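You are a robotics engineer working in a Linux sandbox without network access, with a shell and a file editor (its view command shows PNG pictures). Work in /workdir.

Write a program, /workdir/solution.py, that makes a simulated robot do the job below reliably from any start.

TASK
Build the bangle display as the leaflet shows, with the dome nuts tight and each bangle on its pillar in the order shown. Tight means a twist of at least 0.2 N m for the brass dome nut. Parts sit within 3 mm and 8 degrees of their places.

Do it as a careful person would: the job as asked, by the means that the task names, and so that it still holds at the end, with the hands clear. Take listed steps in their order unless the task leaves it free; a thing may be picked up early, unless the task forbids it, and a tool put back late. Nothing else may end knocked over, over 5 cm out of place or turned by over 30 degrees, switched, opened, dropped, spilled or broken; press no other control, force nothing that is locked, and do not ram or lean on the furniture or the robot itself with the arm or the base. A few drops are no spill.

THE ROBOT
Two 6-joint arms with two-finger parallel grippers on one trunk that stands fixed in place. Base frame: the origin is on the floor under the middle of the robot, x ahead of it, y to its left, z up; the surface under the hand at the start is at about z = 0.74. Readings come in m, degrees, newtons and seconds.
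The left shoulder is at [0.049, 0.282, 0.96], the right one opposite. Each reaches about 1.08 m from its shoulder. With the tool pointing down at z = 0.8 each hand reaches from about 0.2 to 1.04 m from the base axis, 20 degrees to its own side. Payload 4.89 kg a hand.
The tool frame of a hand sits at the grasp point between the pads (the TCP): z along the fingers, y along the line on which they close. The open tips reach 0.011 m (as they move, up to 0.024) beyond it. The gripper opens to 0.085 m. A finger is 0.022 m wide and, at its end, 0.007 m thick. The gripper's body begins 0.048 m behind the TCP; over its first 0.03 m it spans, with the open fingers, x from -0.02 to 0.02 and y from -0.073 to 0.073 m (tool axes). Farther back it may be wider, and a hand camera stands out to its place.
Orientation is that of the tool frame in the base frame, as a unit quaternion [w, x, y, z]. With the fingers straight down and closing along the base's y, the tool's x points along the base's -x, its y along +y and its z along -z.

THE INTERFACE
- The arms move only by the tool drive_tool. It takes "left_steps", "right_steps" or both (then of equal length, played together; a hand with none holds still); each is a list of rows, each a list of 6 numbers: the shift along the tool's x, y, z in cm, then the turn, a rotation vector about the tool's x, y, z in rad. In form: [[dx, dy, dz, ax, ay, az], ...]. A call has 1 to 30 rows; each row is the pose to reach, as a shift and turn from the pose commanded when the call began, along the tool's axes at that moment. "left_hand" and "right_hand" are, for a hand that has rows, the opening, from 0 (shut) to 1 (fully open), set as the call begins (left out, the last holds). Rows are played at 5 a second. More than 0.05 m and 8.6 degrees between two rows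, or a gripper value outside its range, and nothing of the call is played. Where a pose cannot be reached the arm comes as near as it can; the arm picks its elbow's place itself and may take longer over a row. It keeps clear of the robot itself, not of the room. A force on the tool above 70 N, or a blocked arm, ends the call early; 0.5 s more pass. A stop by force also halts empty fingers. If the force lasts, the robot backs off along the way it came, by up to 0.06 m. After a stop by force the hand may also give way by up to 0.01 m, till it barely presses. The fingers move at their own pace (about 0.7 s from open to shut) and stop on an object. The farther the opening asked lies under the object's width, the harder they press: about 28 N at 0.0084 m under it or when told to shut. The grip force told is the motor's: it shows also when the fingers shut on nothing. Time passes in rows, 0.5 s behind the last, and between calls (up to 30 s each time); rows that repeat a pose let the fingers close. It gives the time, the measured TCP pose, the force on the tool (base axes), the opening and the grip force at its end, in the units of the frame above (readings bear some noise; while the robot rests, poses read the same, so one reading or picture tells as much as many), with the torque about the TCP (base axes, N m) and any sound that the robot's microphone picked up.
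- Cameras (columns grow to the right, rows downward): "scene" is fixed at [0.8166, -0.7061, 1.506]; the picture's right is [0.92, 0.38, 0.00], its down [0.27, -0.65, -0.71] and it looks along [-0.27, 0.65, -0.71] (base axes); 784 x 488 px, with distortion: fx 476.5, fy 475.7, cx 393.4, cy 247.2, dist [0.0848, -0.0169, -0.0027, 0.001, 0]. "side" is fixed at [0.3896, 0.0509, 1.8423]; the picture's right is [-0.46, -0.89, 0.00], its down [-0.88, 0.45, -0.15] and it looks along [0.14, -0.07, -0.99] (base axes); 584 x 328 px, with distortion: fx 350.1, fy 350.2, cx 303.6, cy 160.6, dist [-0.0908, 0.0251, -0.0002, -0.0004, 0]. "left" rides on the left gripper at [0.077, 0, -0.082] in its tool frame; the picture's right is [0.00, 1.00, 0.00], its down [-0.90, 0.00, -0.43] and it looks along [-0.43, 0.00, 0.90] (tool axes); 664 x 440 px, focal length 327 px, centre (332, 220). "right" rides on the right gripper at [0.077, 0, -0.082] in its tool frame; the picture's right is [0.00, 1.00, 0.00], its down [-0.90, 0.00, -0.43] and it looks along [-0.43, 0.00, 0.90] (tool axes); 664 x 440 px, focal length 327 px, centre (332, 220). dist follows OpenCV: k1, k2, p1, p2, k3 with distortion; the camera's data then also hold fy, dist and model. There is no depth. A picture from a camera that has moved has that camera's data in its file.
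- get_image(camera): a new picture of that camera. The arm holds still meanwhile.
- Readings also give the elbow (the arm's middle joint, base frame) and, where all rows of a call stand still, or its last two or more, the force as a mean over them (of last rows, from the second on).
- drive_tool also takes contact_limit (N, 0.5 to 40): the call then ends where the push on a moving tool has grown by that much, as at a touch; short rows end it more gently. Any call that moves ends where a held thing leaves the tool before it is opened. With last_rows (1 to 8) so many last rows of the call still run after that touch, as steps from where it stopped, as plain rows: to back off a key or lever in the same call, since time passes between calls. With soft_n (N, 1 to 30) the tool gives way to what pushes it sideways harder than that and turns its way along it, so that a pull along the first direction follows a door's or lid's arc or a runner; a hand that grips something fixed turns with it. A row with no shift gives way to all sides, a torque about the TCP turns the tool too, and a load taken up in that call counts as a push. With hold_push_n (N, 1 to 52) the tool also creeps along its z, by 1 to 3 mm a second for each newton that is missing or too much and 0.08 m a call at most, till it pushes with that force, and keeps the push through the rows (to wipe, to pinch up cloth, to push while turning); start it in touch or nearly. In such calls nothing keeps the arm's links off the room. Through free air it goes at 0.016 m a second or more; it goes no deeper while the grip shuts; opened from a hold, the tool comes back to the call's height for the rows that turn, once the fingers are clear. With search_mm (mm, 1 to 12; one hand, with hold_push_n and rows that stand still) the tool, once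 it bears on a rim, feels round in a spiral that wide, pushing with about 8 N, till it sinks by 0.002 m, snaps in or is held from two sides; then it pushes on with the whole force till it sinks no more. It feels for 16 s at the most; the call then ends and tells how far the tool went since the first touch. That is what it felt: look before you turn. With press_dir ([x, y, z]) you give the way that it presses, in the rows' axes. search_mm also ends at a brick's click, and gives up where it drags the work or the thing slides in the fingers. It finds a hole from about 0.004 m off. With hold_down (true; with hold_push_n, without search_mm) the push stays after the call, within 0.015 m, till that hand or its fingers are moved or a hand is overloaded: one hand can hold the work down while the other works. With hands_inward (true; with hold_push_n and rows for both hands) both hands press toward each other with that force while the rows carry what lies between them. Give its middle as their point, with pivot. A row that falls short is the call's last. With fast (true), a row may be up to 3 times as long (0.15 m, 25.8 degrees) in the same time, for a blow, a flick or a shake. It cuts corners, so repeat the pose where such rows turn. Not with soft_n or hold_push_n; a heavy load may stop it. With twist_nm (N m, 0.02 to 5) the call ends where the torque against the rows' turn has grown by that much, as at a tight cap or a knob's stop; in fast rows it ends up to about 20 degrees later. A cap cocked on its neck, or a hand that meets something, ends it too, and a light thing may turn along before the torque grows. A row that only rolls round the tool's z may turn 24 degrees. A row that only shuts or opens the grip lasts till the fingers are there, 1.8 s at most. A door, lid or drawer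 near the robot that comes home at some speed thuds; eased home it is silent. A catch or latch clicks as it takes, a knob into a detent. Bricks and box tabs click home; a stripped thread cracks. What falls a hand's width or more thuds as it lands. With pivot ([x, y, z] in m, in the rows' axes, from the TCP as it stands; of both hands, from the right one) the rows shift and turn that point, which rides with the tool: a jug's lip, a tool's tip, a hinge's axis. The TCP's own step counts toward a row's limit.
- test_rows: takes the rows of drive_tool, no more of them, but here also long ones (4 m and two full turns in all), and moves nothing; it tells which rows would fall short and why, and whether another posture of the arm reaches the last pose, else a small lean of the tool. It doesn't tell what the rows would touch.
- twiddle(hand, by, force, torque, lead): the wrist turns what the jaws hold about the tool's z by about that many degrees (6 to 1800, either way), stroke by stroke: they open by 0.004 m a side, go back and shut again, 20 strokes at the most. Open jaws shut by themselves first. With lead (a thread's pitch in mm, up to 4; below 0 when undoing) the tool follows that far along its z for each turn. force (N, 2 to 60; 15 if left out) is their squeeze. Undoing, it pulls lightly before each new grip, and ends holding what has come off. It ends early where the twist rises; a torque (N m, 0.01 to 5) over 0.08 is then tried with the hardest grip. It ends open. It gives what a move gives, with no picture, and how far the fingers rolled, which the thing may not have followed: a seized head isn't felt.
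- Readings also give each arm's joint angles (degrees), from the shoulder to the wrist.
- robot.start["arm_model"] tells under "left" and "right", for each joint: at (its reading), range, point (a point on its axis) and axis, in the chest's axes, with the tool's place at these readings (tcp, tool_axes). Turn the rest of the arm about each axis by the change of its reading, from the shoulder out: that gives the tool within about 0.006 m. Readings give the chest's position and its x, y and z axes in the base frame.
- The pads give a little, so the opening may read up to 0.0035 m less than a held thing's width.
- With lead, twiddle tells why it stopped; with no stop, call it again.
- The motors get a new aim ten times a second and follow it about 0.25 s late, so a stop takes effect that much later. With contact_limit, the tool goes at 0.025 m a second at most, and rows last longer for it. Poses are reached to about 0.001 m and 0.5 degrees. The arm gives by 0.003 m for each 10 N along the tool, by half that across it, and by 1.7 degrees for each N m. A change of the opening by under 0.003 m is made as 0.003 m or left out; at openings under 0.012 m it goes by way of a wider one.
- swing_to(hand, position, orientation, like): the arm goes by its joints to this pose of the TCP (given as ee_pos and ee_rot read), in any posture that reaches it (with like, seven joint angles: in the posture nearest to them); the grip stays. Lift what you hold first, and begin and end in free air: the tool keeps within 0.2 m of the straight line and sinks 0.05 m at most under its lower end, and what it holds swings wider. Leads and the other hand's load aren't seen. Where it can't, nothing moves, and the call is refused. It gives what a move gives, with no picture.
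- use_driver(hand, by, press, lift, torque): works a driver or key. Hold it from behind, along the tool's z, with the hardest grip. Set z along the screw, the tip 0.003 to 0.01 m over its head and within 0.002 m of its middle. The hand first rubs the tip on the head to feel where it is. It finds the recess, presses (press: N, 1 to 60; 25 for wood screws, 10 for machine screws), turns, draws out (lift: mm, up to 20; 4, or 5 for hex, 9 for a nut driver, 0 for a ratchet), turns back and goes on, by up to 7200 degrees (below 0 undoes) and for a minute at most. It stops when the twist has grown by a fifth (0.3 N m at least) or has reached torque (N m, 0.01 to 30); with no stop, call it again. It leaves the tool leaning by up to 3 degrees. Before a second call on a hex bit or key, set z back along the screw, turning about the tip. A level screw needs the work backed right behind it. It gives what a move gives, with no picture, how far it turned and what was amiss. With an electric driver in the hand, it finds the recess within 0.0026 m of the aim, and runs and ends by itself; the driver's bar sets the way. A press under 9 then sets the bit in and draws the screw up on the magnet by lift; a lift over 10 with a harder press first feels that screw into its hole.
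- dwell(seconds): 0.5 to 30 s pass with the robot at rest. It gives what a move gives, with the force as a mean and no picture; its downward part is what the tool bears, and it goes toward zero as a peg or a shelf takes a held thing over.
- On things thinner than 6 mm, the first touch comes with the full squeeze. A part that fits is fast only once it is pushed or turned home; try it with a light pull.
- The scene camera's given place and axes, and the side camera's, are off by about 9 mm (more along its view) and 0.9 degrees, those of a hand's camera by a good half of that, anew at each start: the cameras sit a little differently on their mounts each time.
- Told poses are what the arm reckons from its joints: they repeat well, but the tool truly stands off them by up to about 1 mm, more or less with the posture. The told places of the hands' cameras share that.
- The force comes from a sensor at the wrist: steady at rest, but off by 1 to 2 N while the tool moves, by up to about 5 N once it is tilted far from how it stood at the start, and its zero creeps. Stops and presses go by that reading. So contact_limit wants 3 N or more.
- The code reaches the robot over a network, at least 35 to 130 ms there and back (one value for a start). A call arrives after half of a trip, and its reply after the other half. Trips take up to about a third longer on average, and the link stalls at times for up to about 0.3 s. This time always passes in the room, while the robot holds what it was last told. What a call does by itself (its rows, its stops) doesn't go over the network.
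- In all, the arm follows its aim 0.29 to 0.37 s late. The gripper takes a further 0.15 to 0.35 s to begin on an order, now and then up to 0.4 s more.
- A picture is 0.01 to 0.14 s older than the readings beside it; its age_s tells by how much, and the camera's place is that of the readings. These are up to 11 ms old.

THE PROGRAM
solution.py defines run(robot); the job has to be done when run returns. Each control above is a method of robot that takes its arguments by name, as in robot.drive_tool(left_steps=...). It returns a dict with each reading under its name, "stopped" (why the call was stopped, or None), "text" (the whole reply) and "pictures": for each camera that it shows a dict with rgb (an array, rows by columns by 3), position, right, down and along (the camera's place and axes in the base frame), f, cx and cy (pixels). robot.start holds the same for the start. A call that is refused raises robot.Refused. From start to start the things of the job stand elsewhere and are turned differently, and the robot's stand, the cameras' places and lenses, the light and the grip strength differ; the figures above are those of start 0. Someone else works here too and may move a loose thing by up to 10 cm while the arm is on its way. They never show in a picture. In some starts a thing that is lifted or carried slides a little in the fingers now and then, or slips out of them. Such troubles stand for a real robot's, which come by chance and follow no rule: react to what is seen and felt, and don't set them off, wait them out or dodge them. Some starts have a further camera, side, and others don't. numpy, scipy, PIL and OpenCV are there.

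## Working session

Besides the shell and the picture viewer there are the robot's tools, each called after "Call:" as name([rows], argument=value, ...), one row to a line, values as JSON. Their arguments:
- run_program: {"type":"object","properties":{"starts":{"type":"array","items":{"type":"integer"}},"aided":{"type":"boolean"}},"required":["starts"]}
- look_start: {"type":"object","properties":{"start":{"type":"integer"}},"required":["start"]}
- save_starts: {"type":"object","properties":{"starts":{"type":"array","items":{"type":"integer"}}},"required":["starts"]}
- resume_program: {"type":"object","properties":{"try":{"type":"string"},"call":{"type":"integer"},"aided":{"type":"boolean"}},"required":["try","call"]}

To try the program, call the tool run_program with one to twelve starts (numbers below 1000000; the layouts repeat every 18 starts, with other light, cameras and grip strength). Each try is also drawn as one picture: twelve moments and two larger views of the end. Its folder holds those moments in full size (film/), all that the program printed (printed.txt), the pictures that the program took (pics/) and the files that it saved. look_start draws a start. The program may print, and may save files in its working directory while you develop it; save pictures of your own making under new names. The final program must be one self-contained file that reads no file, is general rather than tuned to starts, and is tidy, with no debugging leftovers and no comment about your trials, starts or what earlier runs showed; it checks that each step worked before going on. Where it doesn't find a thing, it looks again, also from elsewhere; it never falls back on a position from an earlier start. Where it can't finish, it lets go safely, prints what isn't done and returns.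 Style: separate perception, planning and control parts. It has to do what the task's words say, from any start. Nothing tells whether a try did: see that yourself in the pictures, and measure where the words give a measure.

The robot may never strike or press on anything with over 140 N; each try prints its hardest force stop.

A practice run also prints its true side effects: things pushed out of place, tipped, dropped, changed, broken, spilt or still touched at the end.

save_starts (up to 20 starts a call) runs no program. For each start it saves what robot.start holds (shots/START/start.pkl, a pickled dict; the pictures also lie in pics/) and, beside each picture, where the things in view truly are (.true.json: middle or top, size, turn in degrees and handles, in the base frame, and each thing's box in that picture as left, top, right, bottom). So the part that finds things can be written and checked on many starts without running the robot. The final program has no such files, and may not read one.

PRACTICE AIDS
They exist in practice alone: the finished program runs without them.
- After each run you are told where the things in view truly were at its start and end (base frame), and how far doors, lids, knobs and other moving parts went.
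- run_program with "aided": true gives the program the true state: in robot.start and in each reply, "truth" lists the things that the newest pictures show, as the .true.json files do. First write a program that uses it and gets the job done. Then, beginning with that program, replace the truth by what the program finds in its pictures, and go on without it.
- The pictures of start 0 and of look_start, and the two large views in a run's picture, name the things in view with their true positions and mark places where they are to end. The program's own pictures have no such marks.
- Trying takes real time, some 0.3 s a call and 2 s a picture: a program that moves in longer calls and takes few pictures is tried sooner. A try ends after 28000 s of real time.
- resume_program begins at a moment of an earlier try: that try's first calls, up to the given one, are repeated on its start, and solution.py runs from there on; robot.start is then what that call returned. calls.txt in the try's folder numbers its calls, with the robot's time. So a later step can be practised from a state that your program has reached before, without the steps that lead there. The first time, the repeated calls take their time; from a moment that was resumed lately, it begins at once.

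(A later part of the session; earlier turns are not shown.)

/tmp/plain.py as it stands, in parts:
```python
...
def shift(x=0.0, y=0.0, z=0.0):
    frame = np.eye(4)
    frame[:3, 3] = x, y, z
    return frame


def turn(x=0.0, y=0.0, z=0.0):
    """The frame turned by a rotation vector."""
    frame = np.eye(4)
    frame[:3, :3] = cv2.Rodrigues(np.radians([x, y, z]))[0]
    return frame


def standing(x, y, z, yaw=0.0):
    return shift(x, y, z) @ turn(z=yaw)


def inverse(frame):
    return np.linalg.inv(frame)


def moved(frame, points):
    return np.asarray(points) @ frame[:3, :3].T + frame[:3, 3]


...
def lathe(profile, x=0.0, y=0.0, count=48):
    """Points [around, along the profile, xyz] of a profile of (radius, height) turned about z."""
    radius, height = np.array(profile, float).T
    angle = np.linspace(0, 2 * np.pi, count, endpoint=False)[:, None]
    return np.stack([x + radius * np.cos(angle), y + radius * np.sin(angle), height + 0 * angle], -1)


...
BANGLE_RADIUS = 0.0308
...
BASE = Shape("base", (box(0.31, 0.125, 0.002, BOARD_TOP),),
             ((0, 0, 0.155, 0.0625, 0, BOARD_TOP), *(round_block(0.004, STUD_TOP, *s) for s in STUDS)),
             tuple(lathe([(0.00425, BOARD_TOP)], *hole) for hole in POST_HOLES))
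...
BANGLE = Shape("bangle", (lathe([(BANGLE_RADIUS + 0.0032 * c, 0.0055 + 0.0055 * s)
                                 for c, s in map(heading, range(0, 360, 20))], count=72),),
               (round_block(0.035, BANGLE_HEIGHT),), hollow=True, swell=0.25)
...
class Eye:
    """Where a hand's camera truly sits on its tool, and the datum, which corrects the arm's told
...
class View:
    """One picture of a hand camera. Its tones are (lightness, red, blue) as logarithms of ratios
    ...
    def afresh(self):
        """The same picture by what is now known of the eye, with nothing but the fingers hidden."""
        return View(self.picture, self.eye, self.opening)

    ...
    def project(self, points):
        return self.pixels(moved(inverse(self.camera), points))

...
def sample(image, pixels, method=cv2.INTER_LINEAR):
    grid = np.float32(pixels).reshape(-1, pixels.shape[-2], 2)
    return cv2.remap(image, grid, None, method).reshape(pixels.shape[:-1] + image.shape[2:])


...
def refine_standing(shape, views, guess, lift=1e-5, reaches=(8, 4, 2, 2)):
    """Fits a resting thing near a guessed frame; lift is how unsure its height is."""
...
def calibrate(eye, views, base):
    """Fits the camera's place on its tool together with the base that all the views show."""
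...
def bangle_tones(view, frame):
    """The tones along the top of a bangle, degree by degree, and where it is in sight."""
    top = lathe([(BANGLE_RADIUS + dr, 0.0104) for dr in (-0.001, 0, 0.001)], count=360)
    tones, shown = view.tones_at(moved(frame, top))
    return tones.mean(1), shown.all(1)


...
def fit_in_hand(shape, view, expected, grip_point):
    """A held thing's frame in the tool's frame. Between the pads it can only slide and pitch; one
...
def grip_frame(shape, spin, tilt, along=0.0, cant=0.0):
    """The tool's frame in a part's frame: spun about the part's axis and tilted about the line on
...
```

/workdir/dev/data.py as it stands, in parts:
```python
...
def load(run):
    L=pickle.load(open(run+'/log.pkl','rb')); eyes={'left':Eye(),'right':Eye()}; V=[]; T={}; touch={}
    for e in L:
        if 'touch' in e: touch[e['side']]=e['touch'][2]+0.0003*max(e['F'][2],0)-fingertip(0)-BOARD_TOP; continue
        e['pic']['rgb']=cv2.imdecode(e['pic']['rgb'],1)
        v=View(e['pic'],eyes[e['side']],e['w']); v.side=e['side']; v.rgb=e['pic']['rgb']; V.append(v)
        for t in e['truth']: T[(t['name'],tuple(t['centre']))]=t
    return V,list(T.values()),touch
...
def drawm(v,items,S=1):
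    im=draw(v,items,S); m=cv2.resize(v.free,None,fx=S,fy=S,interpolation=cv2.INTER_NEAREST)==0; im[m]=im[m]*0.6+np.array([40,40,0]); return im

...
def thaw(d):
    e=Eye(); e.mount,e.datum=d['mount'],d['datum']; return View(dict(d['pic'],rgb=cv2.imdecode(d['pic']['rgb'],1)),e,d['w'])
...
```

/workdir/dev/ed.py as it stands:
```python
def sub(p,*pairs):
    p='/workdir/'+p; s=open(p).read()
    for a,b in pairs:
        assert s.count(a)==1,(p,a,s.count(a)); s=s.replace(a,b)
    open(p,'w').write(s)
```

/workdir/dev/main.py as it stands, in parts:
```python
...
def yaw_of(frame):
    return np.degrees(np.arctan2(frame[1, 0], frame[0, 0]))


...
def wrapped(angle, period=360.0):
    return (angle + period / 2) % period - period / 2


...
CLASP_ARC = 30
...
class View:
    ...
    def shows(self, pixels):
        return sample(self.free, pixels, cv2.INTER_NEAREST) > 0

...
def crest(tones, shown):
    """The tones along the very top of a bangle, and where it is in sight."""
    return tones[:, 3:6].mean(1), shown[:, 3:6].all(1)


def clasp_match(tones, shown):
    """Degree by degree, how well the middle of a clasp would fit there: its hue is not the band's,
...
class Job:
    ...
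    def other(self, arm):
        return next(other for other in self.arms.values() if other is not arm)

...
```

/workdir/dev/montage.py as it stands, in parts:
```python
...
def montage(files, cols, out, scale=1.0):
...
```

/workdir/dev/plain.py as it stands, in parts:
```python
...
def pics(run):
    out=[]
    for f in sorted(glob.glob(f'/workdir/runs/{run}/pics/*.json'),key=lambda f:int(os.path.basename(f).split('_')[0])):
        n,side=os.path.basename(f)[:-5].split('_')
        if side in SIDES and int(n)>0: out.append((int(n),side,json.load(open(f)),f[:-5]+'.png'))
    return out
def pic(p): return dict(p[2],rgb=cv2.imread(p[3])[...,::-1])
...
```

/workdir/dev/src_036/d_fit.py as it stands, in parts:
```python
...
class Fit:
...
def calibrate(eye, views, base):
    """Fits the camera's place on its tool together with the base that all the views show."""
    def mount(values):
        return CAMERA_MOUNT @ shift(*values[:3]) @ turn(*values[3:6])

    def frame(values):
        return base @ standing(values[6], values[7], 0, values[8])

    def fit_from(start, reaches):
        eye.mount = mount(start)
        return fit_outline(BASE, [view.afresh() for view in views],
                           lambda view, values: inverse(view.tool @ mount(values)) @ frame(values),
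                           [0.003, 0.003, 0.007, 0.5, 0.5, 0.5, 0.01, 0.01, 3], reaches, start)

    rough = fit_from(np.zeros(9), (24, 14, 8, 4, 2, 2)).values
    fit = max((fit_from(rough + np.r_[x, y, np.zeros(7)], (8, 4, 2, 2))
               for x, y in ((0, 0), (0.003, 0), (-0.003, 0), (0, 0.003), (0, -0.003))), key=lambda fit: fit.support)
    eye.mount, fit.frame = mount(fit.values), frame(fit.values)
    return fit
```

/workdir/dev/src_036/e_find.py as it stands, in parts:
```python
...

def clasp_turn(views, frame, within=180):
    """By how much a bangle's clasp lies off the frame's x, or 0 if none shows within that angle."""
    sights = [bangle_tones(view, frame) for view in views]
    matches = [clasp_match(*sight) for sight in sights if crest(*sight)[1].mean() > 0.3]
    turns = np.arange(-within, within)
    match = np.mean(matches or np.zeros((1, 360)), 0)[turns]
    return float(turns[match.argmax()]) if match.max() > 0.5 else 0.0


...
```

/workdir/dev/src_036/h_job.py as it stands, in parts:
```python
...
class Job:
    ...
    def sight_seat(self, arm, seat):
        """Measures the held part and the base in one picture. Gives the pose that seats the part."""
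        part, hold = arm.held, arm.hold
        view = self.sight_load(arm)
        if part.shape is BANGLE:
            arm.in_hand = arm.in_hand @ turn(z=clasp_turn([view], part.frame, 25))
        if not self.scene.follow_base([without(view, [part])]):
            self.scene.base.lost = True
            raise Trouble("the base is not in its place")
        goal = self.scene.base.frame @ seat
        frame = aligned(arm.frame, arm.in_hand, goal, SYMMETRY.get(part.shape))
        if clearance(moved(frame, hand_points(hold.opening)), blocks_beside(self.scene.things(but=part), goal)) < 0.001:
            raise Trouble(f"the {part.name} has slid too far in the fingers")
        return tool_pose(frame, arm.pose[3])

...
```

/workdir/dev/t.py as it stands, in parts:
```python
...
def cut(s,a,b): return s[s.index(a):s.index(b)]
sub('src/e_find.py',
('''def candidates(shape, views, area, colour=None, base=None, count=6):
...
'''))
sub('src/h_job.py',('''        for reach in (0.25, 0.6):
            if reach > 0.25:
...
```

View /tmp/v.png

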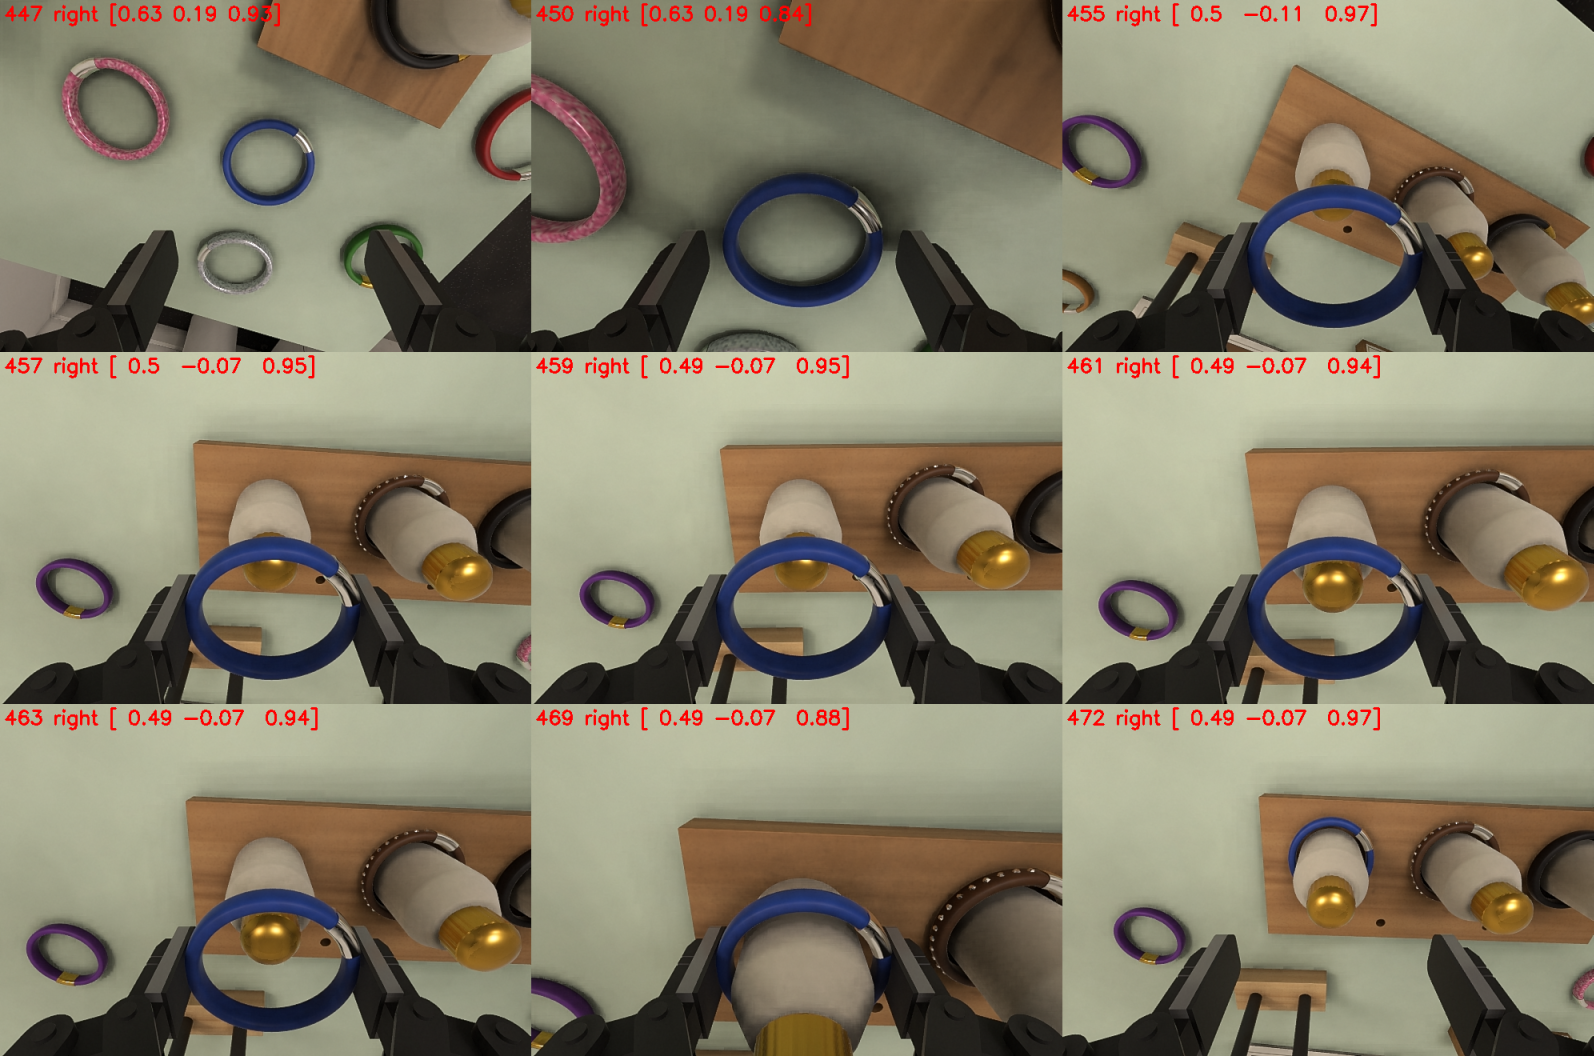

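```bash
cd /workdir/dev; ls t_cl_*; cat t_cl_eval.py 2>/dev/null | head -60; cat > t_b121.py <<'E'
from plain import *
P={p[0]:p for p in pics('036_start121')}
eye=Eye(); ims=[]
for n in (455,457,459,463):
    v=View(pic(P[n]),eye,0.068)
    best=None
    for dy in (-3,-2,-1,0,1,2,3):
        f=fit_in_hand(BANGLE,v,shift(y=dy/1000)@inverse(grip_frame(BANGLE,0,0)),[0,0,0.0055]) if n==455 else None
        if f and (best is None or f.support>best.support): best=f
    if best: F=best.frame; print(best.support,F[:3,3])
    t,s=bangle_tones(v,v.tool@F); m=clasp_match(t,s); top,ins=crest(t,s)
    print(n,'best',m.argmax(),m.max().round(2),'hidden',np.flatnonzero(np.diff(ins.astype(int))))
    k=m.argmax(); print(np.round(m[np.arange(0,360,10)],2))
    im=np.uint8(np.clip(sample(v.image,v.project(moved(v.tool@F,lathe([(BANGLE_RADIUS+0.0032*c,0.0055+0.0055*s_) for c,s_ in map(heading,range(30,151,15))],count=360)))),0,255)).transpose(1,0,2)[...,::-1]
    im2=im.copy(); im2[~s.T]=(0,0,255)
    g=np.full((240,1440,3),255,np.uint8); cv2.polylines(g,[np.int32(np.c_[np.arange(360)*4,180-m*150])],False,(0,0,0)); g[105]=128
    ims.append(np.vstack([cv2.resize(np.vstack([im,im2]),None,fx=4,fy=4,interpolation=0),g]))
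cv2.imwrite('/tmp/v.png',np.vstack(ims[:3]))
E
python3 t_b121.py
```

```text
t_cl_collect.py
t_cl_eval.py
t_cl_show.py
t_cl_try.py
t_cl_try2.py
t_cl_try3.py
t_cl_try4.py
t_cl_try5.py
t_cl_try6.py
from data import *
D=pickle.load(open('clasp.pkl','rb'))
import collections
E=collections.defaultdict(list)
for d in D:
    true=wrapped(d['yaw']-yaw_of(d['F']))
    E[d['name'],d['hand']].append(np.nan if d['r'] is None else wrapped(d['r']-true))
for k in sorted(E):
    e=np.array(E[k]); print(k,len(e),'none',np.isnan(e).sum(),'mean %.1f sd %.1f max %.1f'%(np.nanmean(e),np.nanstd(e),np.nanmax(np.abs(e))))
# what the first in-hand look really had to correct
last={}
out=[]
for d in D:
    k=d['run'],d['name']
    if d['hand'] and last.get(k)==False: out.append(wrapped(d['yaw']-yaw_of(d['F'])))
    last[k]=d['hand']
print(np.round(np.sort(out),1))
0.9807692307692307 [0. 0. 0.]
455 best 153 0.98 hidden [ 68 137 237 274]
[-0.04 -0.07 -0.03 -0.03 -0.02 -0.01 -0.14 -0.1  -0.03  0.    0.    0.    0.    0.05  0.15  0.71  0.43  0.37  0.32  0.3   0.37  0.32  0.37  0.63  0.39  0.23  0.32  0.55  0.11 -0.01  0.13 -0.11 -0.06
  0.02 -0.03 -0.02]
457 best 156 0.99 hidden [ 68 137 237 274]
[ 0.03  0.04  0.08  0.04  0.05  0.05 -0.1  -0.07 -0.02  0.    0.    0.    0.    0.06  0.16  0.57  0.62  0.41  0.27  0.45  0.36  0.28  0.41  0.4   0.28  0.3   0.3   0.38  0.07 -0.01  0.06 -0.02 -0.03
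 -0.08 -0.02  0.09]
459 best 156 0.99 hidden [ 68 137 237 274]
[ 0.09  0.06  0.08  0.04  0.04  0.05 -0.1  -0.07 -0.02  0.    0.    0.    0.    0.06  0.16  0.65  0.65  0.43  0.31  0.49  0.35  0.27  0.4   0.39  0.29  0.28  0.29  0.39  0.1   0.01  0.05 -0.    0.09
  0.04  0.02  0.08]
463 best 152 0.97 hidden [ 68 137 237 274]
[ 0.08  0.14  0.08  0.06  0.06  0.06 -0.11 -0.07 -0.02  0.    0.    0.    0.    0.06  0.16  0.88  0.43  0.39  0.35  0.3   0.28  0.26  0.33  0.45  0.31  0.26  0.39  0.39  0.14  0.04  0.07 -0.04 -0.05
 -0.02  0.11  0.06]
```

View /tmp/v.png

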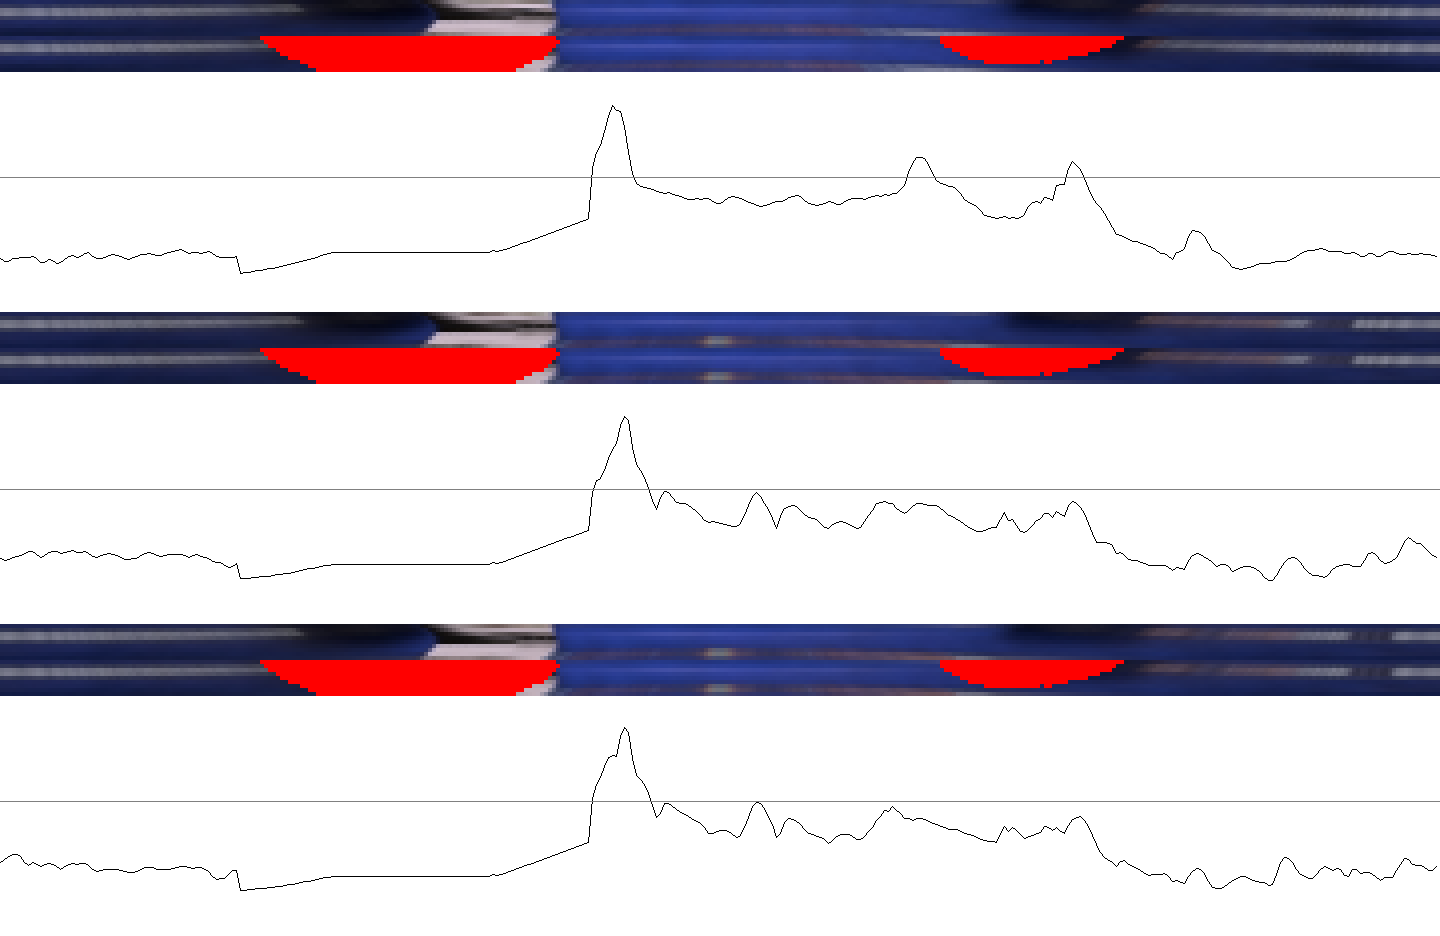

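```bash
cd /workdir/dev; cat t_cl_collect.py; cat t_cl_try6.py | head -50; grep -n "def tap" -A32 data.py; python3 t_cl_eval.py | tail -12
```

```text
from data import *
import sys,multiprocessing as mp,contextlib
def one(run):
    got=[]
    def h(R,a,r):
        views,F=a[0],a[1]
        if len(views)!=1: return
        T=[t for t in R.truth if 'bangle' in t['name']]
        if not T: return
        c=moved(F,[0,0,0.0055]); t=min(T,key=lambda t:np.linalg.norm(np.array(t['centre'])-c))
        if np.linalg.norm(np.array(t['centre'])-c)>0.008: return
        got.append(dict(run=run,n=R.n,v=freeze(views[0]),F=F.copy(),hand=len(a)>2,r=r,name=t['name'].split()[0],yaw=t['yaw']))
    try:
        with contextlib.redirect_stdout(io.StringIO()): tap(run,{'clasp_turn':h})
    except Exception as e: print(run,repr(e)[:100])
    return got
if __name__=='__main__':
    runs=[os.path.basename(r) for p in sys.argv[2:] for r in sorted(glob.glob(f'/workdir/runs/{p}*')) if os.path.exists(r+'/log.pkl')]
    with mp.Pool(4) as P: D=sum(P.map(one,runs,1),[])
    pickle.dump(D,open(sys.argv[1],'wb')); print(len(runs),len(D))
from data import *
import collections
S=pickle.load(open('clasp_s.pkl','rb'))
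ARC=np.abs(wrapped(np.arange(360) - np.arange(360)[:, None])) <= 15
def match(tones,shown,lw,we,lines,w,mode):
    if mode=='crest':
        top, in_sight = crest(tones, shown)
        off = np.linalg.norm(top[:, 1:] - np.median(top[in_sight, 1:], 0), axis=1)
    else:
        t=np.where(shown[...,None],tones,np.nan)[:,lines,1:]
        o=np.linalg.norm(t-np.nanmedian(t,(0,1)),axis=2)
        in_sight=shown[:,lines].any(1); off=np.zeros(360); off[in_sight]=np.nanmedian(o[in_sight],1) if mode=='med' else np.nanmean(o[in_sight],1)
    oddness = in_sight * (np.minimum(off / np.percentile(off[in_sight], 96), 1) - 0.5)
    steps = sum(np.roll(tones, -k, 0) - np.roll(tones, k, 0) for k in range(1, w+1)) * [lw, 1, 1]
    shown = shown & np.roll(shown, w, 0) & np.roll(shown, -w, 0)
    change = np.sum(np.linalg.norm(steps, axis=2) * shown, 1) / np.maximum(shown.sum(1), 1)
    ends = np.sqrt(np.roll(change, 15) * np.roll(change, -15))
    return (1-we)*2*ARC @ oddness / 30 + we * ends / max(ends.max(), 1e-6)
def ev(*a):
    E=collections.defaultdict(list)
    for s in S:
        if s['name'] not in('silver','brown'): continue
        m=match(s['t'],s['sh'],*a); d=np.abs(wrapped(np.arange(360)-s['true'])); w=d<(40 if s['hand'] else 999)
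        E[s['name'][0],s['hand']].append((wrapped(np.where(w,m,-9).argmax()-s['true']),m[d<=4].max(),m[(d>6)&w].max(),m[d>6].max()))
    print(a[:2],a[3:],' | '.join('%s%d max %.1f pk %.2f mg %.2f %.2f gl %.2f'%(*k,abs(e[:,0]).max(),e[:,1].min(),*np.sort(e[:,1]-e[:,2])[[0,3]],(e[:,1]-e[:,3]).min()) for k in sorted(E) if k!=('b',False) for e in [np.array(E[k])]))
for mode in ('crest','med','mean'):
  for lw in (0.25,0.45):
    for we in (0.5,0.7): ev(lw,we,slice(None),4,mode)
56:def tap(run,hooks,upto=None,trace=None,own=True,sabotage=None):
57-    """Replays a try with the code that it ran; hooks[name](R,args,result)."""
58-    import types; M=types.ModuleType('m'); sys.modules['m']=M; box={}
59-    code=open(f'/workdir/runs/{run}/solution.py').read().split('\n_run = run')[0] if own else src
60-    exec(compile(code,'m','exec'),M.__dict__)
61-    for nm,h in hooks.items():
62-        obj,at=(M,nm) if '.' not in nm else (getattr(M,nm.split('.')[0]),nm.split('.')[1])
63-        def g(*a,_f=getattr(obj,at),_h=h,**k):
64-            r=_f(*a,**k); _h(box['R'],a,r); return r
65-        setattr(obj,at,g)
66-    R=box['R']=wrap.Proxy(None,wrap.read_log(f'/workdir/runs/{run}/log.pkl'),upto,None,trace or io.StringIO())
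67-    if sabotage:
68-        import sab; sab.install(M,R,sab.PLANS[sabotage])
69-    try: M.run(R)
70-    except wrap.Done: pass
71-    return M,R
72-SH={s.name:s for s in (BASE,PILLAR,NUT,BANGLE,POST,SIGN)}
('red', True) 57 none 0 mean 0.1 sd 0.6 max 1.6
('silver', False) 47 none 0 mean 0.1 sd 0.6 max 1.0
('silver', True) 60 none 4 mean 0.1 sd 2.5 max 13.2
('tan', False) 46 none 0 mean 0.0 sd 0.5 max 1.0
('tan', True) 59 none 0 mean -0.1 sd 0.6 max 1.5
[-7.4 -5.3 -4.7 -4.  -4.  -3.7 -3.7 -3.6 -1.5 -1.5 -1.5 -1.5 -1.4 -1.2 -1.1 -1.1 -1.  -1.  -1.  -1.  -0.9 -0.8 -0.8 -0.8 -0.8 -0.7 -0.7 -0.7 -0.7 -0.7 -0.7 -0.6 -0.6 -0.6 -0.6 -0.6 -0.6 -0.6 -0.6
 -0.6 -0.6 -0.6 -0.6 -0.6 -0.6 -0.5 -0.5 -0.5 -0.5 -0.5 -0.5 -0.5 -0.5 -0.5 -0.5 -0.5 -0.5 -0.5 -0.5 -0.5 -0.5 -0.5 -0.4 -0.4 -0.4 -0.4 -0.4 -0.4 -0.4 -0.4 -0.4 -0.4 -0.4 -0.4 -0.4 -0.4 -0.4 -0.4
 -0.4 -0.4 -0.4 -0.3 -0.3 -0.3 -0.3 -0.3 -0.3 -0.3 -0.3 -0.3 -0.3 -0.3 -0.3 -0.3 -0.3 -0.3 -0.3 -0.2 -0.2 -0.2 -0.2 -0.2 -0.2 -0.2 -0.2 -0.2 -0.2 -0.2 -0.2 -0.2 -0.2 -0.2 -0.2 -0.2 -0.1 -0.1 -0.1
 -0.1 -0.1 -0.1 -0.1 -0.1 -0.1 -0.1 -0.1 -0.1 -0.1 -0.1 -0.1 -0.1 -0.1 -0.1 -0.1 -0.1 -0.1 -0.  -0.  -0.  -0.  -0.  -0.  -0.  -0.  -0.  -0.  -0.  -0.  -0.   0.   0.   0.   0.   0.   0.   0.   0.
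  0.1  0.1  0.1  0.1  0.1  0.1  0.1  0.1  0.1  0.1  0.1  0.1  0.1  0.1  0.1  0.1  0.1  0.1  0.2  0.2  0.2  0.2  0.2  0.2  0.3  0.3  0.3  0.3  0.3  0.3  0.3  0.3  0.3  0.4  0.4  0.4  0.4  0.4  0.4
  0.4  0.4  0.4  0.5  0.5  0.5  0.5  0.5  0.5  0.5  0.5  0.5  0.5  0.5  0.6  0.6  0.6  0.6  0.6  0.6  0.6  0.6  0.6  0.6  0.6  0.6  0.7  0.7  0.7  0.7  0.8  0.8  0.8  0.8  0.8  0.8  0.8  0.9  0.9
  1.   1.   1.1  1.2  1.3  1.3  1.3  2.6  2.9  3.5  3.5  3.7  3.7  3.8  3.9  4.8  5.1 10.2]
```

```bash
cd /workdir/dev; grep -n "def freeze" -A12 data.py; python3 - <<'E'
import ed
ed.sub('src/e_find.py',('''def clasp_turn(views, frame, within=180):
    """By how much a bangle's clasp lies off the frame's x, or 0 if none shows within that angle."""
    sights = [bangle_tones(view, frame) for view in views]
    matches = [clasp_match(*sight) for sight in sights if crest(*sight)[1].mean() > 0.3]
    turns = np.arange(-within, within)
    match = np.mean(matches or np.zeros((1, 360)), 0)[turns]
    return float(turns[match.argmax()]) if match.max() > 0.5 else 0.0
''','''def clasp_turn(views, frame):
    """By how much a bangle's clasp lies off the frame's x, or 0 if none shows."""
    sights = [bangle_tones(view, frame) for view in views]
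    matches = [clasp_match(*sight) for sight in sights if crest(*sight)[1].mean() > 0.3]
    match = np.mean(matches or np.zeros((1, 360)), 0)
    return wrapped(match.argmax()) if match.max() > 0.5 else 0.0


def clasp_turn_in_hand(view, frame):
    """By how much a held bangle has rolled. It lies between the pads, so they hide none of it."""
    tones, shown = bangle_tones(view, frame)
    roll = wrapped(clasp_match(tones, np.ones_like(shown)).argmax())
    return roll if abs(roll) < CLASP_ARC / 2 + 5 else 0.0
'''))
ed.sub('src/h_job.py',("clasp_turn([view], part.frame, 25)","clasp_turn_in_hand(view, part.frame)"))
E
python3 t_cl_collect.py clasp35.pkl 035; cat > t_cl_new.py <<'E'
from data import *
import collections
E=collections.defaultdict(list); hid=[]
for f in sys.argv[1:]:
  for d in pickle.load(open(f,'rb')):
    v=thaw(d['v']); true=wrapped(d['yaw']-yaw_of(d['F']))
    t,s=bangle_tones(v,d['F'])
    m=clasp_match(t,np.ones_like(s) if d['hand'] else s); dd=np.abs(wrapped(np.arange(360)-true))
    r=clasp_turn_in_hand(v,d['F']) if d['hand'] else clasp_turn([v],d['F'])
    E[d['name'],d['hand']].append((wrapped(r-true),m[dd<=4].max()-m[dd>6].max(),crest(t,s)[1][dd<19].mean()))
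for k in sorted(E):
    e=np.array(E[k]); print(k,len(e),'mean %.1f sd %.1f max %.1f'%(e[:,0].mean(),e[:,0].std(),abs(e[:,0]).max()),'margins',np.sort(e[:,1])[:4].round(2),'least shown',np.sort(e[:,2])[:3].round(2))
E
python3 t_cl_new.py clasp.pkl clasp35.pkl
```

```text
53:def freeze(v): return dict(pic=dict(v.picture,rgb=cv2.imencode('.png',np.asarray(v.picture['rgb']))[1]),mount=v.eye.mount,datum=v.eye.datum,w=v.opening)
54-def thaw(d):
55-    e=Eye(); e.mount,e.datum=d['mount'],d['datum']; return View(dict(d['pic'],rgb=cv2.imdecode(d['pic']['rgb'],1)),e,d['w'])
56-def tap(run,hooks,upto=None,trace=None,own=True,sabotage=None):
57-    """Replays a try with the code that it ran; hooks[name](R,args,result)."""
58-    import types; M=types.ModuleType('m'); sys.modules['m']=M; box={}
59-    code=open(f'/workdir/runs/{run}/solution.py').read().split('\n_run = run')[0] if own else src
60-    exec(compile(code,'m','exec'),M.__dict__)
61-    for nm,h in hooks.items():
62-        obj,at=(M,nm) if '.' not in nm else (getattr(M,nm.split('.')[0]),nm.split('.')[1])
63-        def g(*a,_f=getattr(obj,at),_h=h,**k):
64-            r=_f(*a,**k); _h(box['R'],a,r); return r
65-        setattr(obj,at,g)
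035_start101 AssertionError((562, 'drive_tool', 'get_image'))
035_start103 AssertionError((609, 'drive_tool', 'get_image'))
035_start105 AssertionError((537, 'drive_tool', 'get_image'))
035_start106 AssertionError((497, 'drive_tool', 'get_image'))
035_start100 AssertionError((538, 'drive_tool', 'get_image'))
035_start108 AssertionError((526, 'drive_tool', 'get_image'))
6 230
('black', False) 66 mean -0.1 sd 0.4 max 1.0 margins [0.52 0.58 0.59 0.59] least shown [1. 1. 1.]
('black', True) 70 mean 0.0 sd 0.6 max 1.5 margins [0.52 0.59 0.62 0.65] least shown [0.71 0.74 0.74]
('blue', False) 60 mean 0.0 sd 0.2 max 1.0 margins [0.69 0.7  0.71 0.72] least shown [1. 1. 1.]
('blue', True) 68 mean -0.0 sd 0.6 max 1.2 margins [0.67 0.67 0.69 0.69] least shown [0.79 0.79 0.82]
('brown', False) 65 mean 0.0 sd 0.5 max 1.0 margins [0.7  0.71 0.71 0.71] least shown [1. 1. 1.]
('brown', True) 72 mean -0.1 sd 0.8 max 1.5 margins [0.51 0.55 0.56 0.59] least shown [0.68 0.71 0.71]
('green', False) 75 mean 0.0 sd 0.4 max 1.0 margins [0.63 0.63 0.63 0.64] least shown [1. 1. 1.]
('green', True) 69 mean 0.2 sd 0.6 max 1.4 margins [0.57 0.57 0.61 0.62] least shown [0.74 0.74 0.76]
('pink', False) 58 mean 0.3 sd 0.6 max 1.0 margins [0.66 0.67 0.67 0.68] least shown [1. 1. 1.]
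('pink', True) 72 mean 0.3 sd 0.5 max 1.4 margins [0.46 0.56 0.57 0.58] least shown [0.71 0.71 0.71]
('purple', False) 56 mean 0.0 sd 0.3 max 1.0 margins [0.68 0.71 0.72 0.72] least shown [1. 1. 1.]
('purple', True) 69 mean 0.0 sd 0.6 max 1.4 margins [0.66 0.68 0.69 0.7 ] least shown [0.71 0.74 0.74]
('red', False) 66 mean 0.1 sd 0.3 max 1.0 margins [0.7 0.7 0.7 0.7] least shown [1. 1. 1.]
('red', True) 69 mean 0.0 sd 0.7 max 1.5 margins [0.63 0.63 0.64 0.64] least shown [0.66 0.66 0.76]
('silver', False) 58 mean 0.1 sd 0.3 max 1.0 margins [0.6  0.61 0.61 0.62] least shown [1. 1. 1.]
('silver', True) 72 mean 0.1 sd 1.4 max 10.2 margins [-0.    0.1   0.14  0.19] least shown [0.74 0.74 0.84]
('tan', False) 58 mean 0.1 sd 0.4 max 1.0 margins [0.69 0.7  0.7  0.71] least shown [1. 1. 1.]
('tan', True) 71 mean -0.1 sd 0.7 max 1.6 margins [0.62 0.62 0.64 0.64] least shown [0.76 0.76 0.79]
```

```bash
cd /workdir/dev; python3 - <<'E'
import ed
ed.sub('src/e_find.py',('''    roll = wrapped(clasp_match(tones, np.ones_like(shown)).argmax())
    return roll if abs(roll) < CLASP_ARC / 2 + 5 else 0.0
''','''    rolls = np.arange(-24, 25)
    match = clasp_match(tones, np.ones_like(shown))[rolls]
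    roll = rolls[match.argmax()]
    return roll if abs(roll) < 20 and match.max() > 0.5 else 0.0
'''))
E
python3 t_cl_new.py clasp.pkl clasp35.pkl | grep True; cat > t_b121.py <<'E'
from plain import *
PP=pics('036_start121'); P={p[0]:p for p in PP}
eye=Eye()
V=[View(pic(p),eye,0.085) for p in PP if p[1]=='right'][:7]
f=calibrate(eye,V,standing(0.586,0.033,0.74,-88)); print(f.support,f.values)
for n in (455,457,459,463):
    v=View(pic(P[n]),eye,0.0665)
    f=fit_in_hand(BANGLE,v,inverse(grip_frame(BANGLE,0,0)),[0,0,0.0055]); F=v.tool@f.frame
    t,s=bangle_tones(v,F); m=clasp_match(t,s); m2=clasp_match(t,s|True)
    print(n,round(f.support,2),'masked',m.argmax(),m.max().round(2),m[120:130].max().round(2),'hidden',np.flatnonzero(np.diff(crest(t,s)[1].astype(int))),'unmasked',m2.argmax(),m2.max().round(2))
E
python3 t_b121.py
```

```text
('black', True) 70 mean 0.0 sd 0.6 max 1.5 margins [0.52 0.59 0.62 0.65] least shown [0.71 0.74 0.74]
('blue', True) 68 mean -0.0 sd 0.6 max 1.2 margins [0.67 0.67 0.69 0.69] least shown [0.79 0.79 0.82]
('brown', True) 72 mean -0.1 sd 0.8 max 1.5 margins [0.51 0.55 0.56 0.59] least shown [0.68 0.71 0.71]
('green', True) 69 mean 0.2 sd 0.6 max 1.4 margins [0.57 0.57 0.61 0.62] least shown [0.74 0.74 0.76]
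('pink', True) 72 mean 0.3 sd 0.5 max 1.4 margins [0.46 0.56 0.57 0.58] least shown [0.71 0.71 0.71]
('purple', True) 69 mean 0.0 sd 0.6 max 1.4 margins [0.66 0.68 0.69 0.7 ] least shown [0.71 0.74 0.74]
('red', True) 69 mean 0.0 sd 0.7 max 1.5 margins [0.63 0.63 0.64 0.64] least shown [0.66 0.66 0.76]
('silver', True) 72 mean 0.2 sd 0.8 max 1.8 margins [-0.    0.1   0.14  0.19] least shown [0.74 0.74 0.84]
('tan', True) 71 mean -0.1 sd 0.7 max 1.6 margins [0.62 0.62 0.64 0.64] least shown [0.76 0.76 0.79]
0.9943374858437146 [-0.   -0.    0.   -0.48 -0.03  0.16  0.   -0.    0.19]
455 0.97 masked 153 0.97 0.1 hidden [ 74 131 230 285] unmasked 123 0.97
457 0.99 masked 156 0.98 0.11 hidden [ 74 131 230 285] unmasked 123 0.96
459 0.96 masked 156 0.98 0.1 hidden [ 74 131 230 285] unmasked 123 0.96
463 0.99 masked 152 0.97 0.11 hidden [ 74 131 230 285] unmasked 123 0.96
```

```bash
cd /workdir/dev; cat > t_c119.py <<'E'
from plain import *
PP=pics('036_start119')
print([(p[0],p[1][0],round(p[2]['position'][2],2)) for p in PP[:48]])
R=[p for p in PP if p[1]=='right']
for lo in (0,9):
    eye=Eye()
    V=[View(pic(p),eye,0.085 if k<7 else 0.0) for k,p in enumerate(R[lo:lo+9])]
    f=calibrate(eye,V,standing(0.576,0.064,0.74,-89)); print(f.support,f.seen,f.values*[1000,1000,1000,1,1,1,1000,1000,1])
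    V=[v.afresh() for v in V]
    print([round(refine_standing(BASE,[v],f.frame,reaches=(2,)).support,2) for v in V])
    if lo==0: montage([drawm(v,[(BASE,f.frame)]) for v in V],3,'/tmp/v.png',0.75)
E
python3 t_c119.py
```

```text
[(4, 'l', 1.16), (6, 'l', 1.16), (9, 'l', 1.16), (11, 'l', 1.16), (14, 'l', 1.08), (16, 'l', 1.08), (19, 'l', 1.08), (21, 'l', 1.08), (24, 'l', 1.06), (28, 'l', 0.88), (36, 'r', 1.16), (39, 'r', 1.16), (41, 'r', 1.16), (44, 'r', 1.08), (46, 'r', 1.08), (49, 'r', 1.08), (51, 'r', 1.08), (54, 'r', 1.05), (58, 'r', 0.88), (66, 'l', 1.16), (69, 'l', 1.16), (71, 'l', 1.16), (73, 'l', 1.16), (76, 'l', 1.08), (78, 'l', 1.08), (81, 'l', 1.08), (83, 'l', 1.08), (86, 'l', 1.06), (89, 'l', 0.88), (97, 'r', 1.16), (99, 'r', 1.16), (102, 'r', 1.16), (104, 'r', 1.08), (107, 'r', 1.08), (109, 'r', 1.08), (111, 'r', 1.08), (114, 'r', 1.05), (117, 'r', 0.88), (125, 'l', 0.95), (129, 'l', 0.86), (133, 'l', 0.98), (135, 'l', 0.96), (139, 'l', 0.88), (142, 'l', 0.97), (146, 'r', 0.95), (149, 'r', 0.86), (154, 'r', 0.98), (156, 'r', 0.96)]
0.9899244332493703 2382 [  5.29  -0.45 -15.99   0.12   0.26   0.15  -0.29  -0.27   0.24]
[np.float64(0.99), np.float64(1.0), np.float64(1.0), np.float64(0.99), np.float64(0.99), np.float64(1.0), np.float64(0.99), np.float64(0.99), np.float64(1.0)]
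0.9945378151260504 2380 [  5.12  -0.34 -15.97   0.12   0.27   0.12  -0.29  -0.25   0.25]
[np.float64(0.99), np.float64(1.0), np.float64(1.0), np.float64(1.0), np.float64(1.0), np.float64(0.99), np.float64(0.99), np.float64(1.0), np.float64(1.0)]
```

View /tmp/v.png

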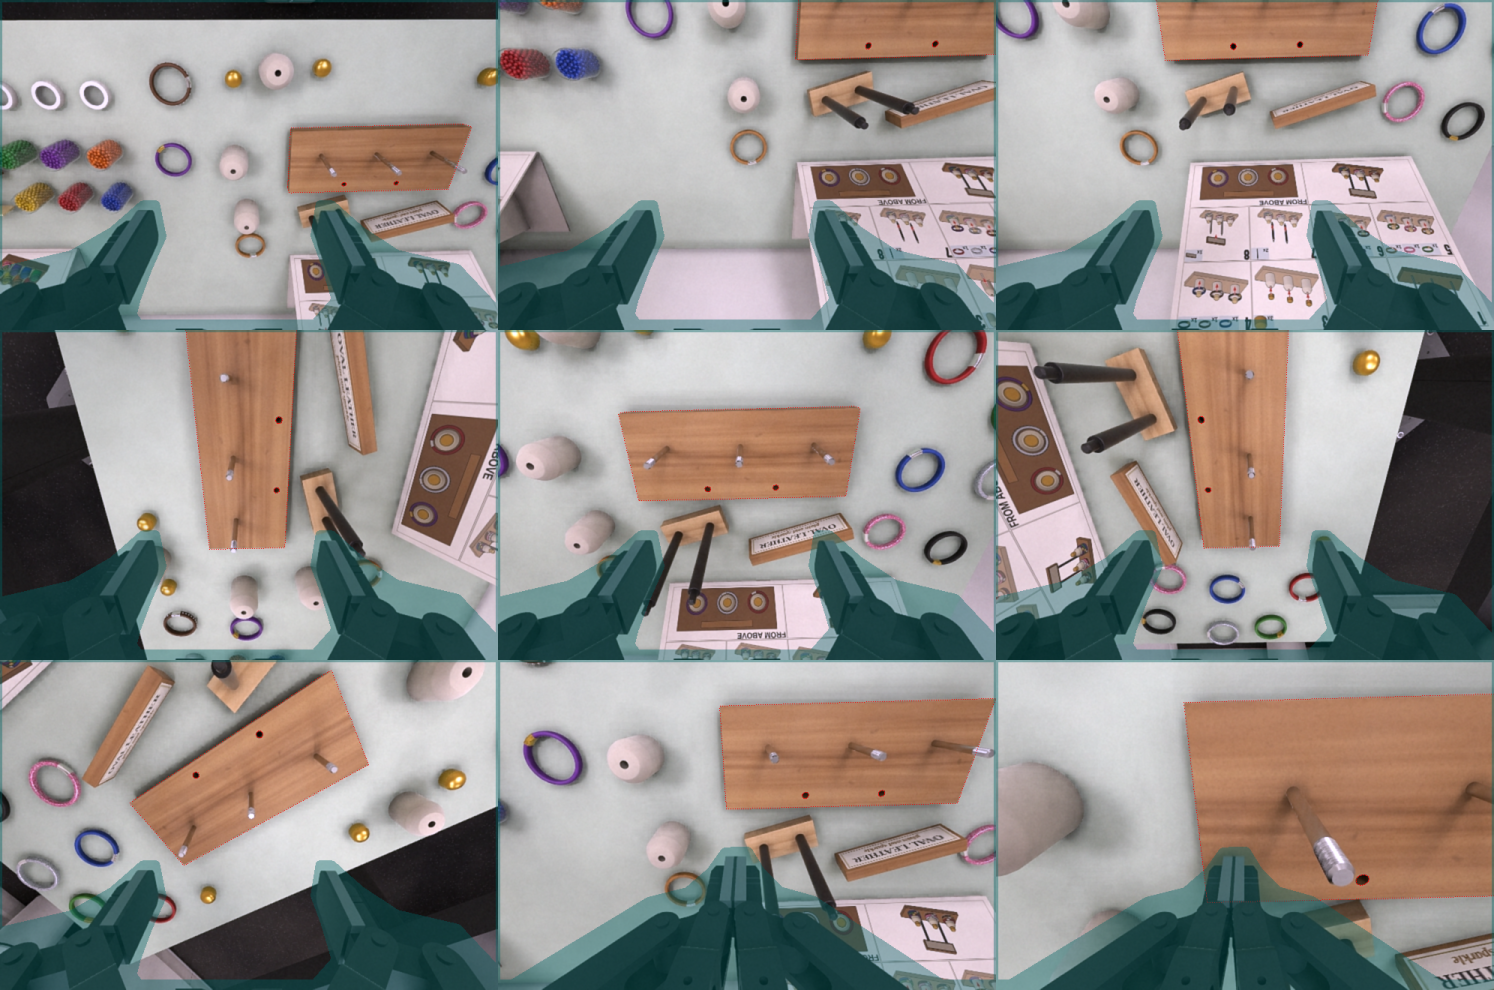

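```bash
cd /workdir/dev; cat > t_c119b.py <<'E'
from plain import *
import multiprocessing as mp,time
PP=pics('036_start119'); R=[p for p in PP if p[1]=='right']
def one(seed):
    rng=np.random.default_rng(seed); eye=Eye(); eye.datum=shift(z=rng.normal()*0.0007)
    V=[View(pic(p),eye,0.085 if k<7 else 0.0) for k,p in enumerate(R[:9])]
    # a further error of the told mount
    extra=shift(*rng.normal(size=3)*[0.003,0.003,0.005])@turn(*rng.normal(size=3)*0.4) if seed%2 else np.eye(4)
    for v in V:
        told=shift(*v.picture['position']); told[:3,:3]=np.stack([v.picture[k] for k in('right','down','along')],1); told=told@extra
        v.picture=dict(v.picture,position=told[:3,3],right=told[:3,0],down=told[:3,1],along=told[:3,2])
    t=time.process_time(); f=calibrate(eye,V,standing(0.576+rng.normal()*0.001,0.064+rng.normal()*0.001,0.74,-89+rng.normal()*0.2))
    return seed,round(f.support,2),(f.values*[1000,1000,1000,1,1,1,1000,1000,1]).round(1),round(time.process_time()-t,1)
if __name__=='__main__':
    out=mp.Pool(4).map(one,range(40))
    print(sum(o[1]<0.95 for o in out),'bad of',len(out),'cpu',np.mean([o[3] for o in out]))
    for o in out:
        if o[1]<0.95: print(*o)
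E
OMP_NUM_THREADS=1 python3 t_c119b.py
```

```text
3 bad of 40 cpu 0.7625
0 0.82 [  5.6   3.2 -14.6   0.7   0.2   0.3   0.3  -0.2   0. ] 0.7
19 0.65 [ 3.   3.3 -7.9  0.9  0.7 -0.1 -0.4  0.2 -0. ] 0.8
21 0.83 [  1.    8.3 -23.    0.7   0.5   0.6  -0.5   0.8  -0.1] 0.8
```

```bash
cd /workdir; grep -h ' cal ' runs/0[23]*/trace.txt | awk '{print $4}' | sort | uniq -c | tr '\n' ';'; cd dev; python3 - <<'E'
import ed
ed.sub('src/d_fit.py',('''    rough = fit_from(np.zeros(9), (24, 14, 8, 4, 2, 2)).values
    fit = max((fit_from(rough + np.r_[x, y, np.zeros(7)], (8, 4, 2, 2))
               for x, y in ((0, 0), (0.003, 0), (-0.003, 0), (0, 0.003), (0, -0.003))), key=lambda fit: fit.support)
''','''    def best_around(start, reaches):
        """A shift of the camera looks much like a turn, so both are tried, and one against the other."""
        steps = [np.r_[0.003 * x, 0.003 * y, 0, against * y, -against * x, np.zeros(4)]
                 for x, y in ((1, 0), (-1, 0), (0, 1), (0, -1)) for against in (0, 0.6)]
        return max((fit_from(start + step, reaches) for step in [0, *steps]), key=lambda fit: fit.support)

    fit = best_around(best_around(np.zeros(9), (24, 14, 8, 4, 2)).values, (8, 4, 2, 2))
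'''))
E
OMP_NUM_THREADS=1 python3 t_c119b.py; sed -i 's/range(40)/range(1,240,2)/' t_c119b.py; OMP_NUM_THREADS=1 python3 t_c119b.py
```

```text
      3 0.95;     14 0.96;      9 0.97;     27 0.98;     42 0.99;      5 1.0;0 bad of 40 cpu 2.62
0 bad of 120 cpu 2.4716666666666662
```

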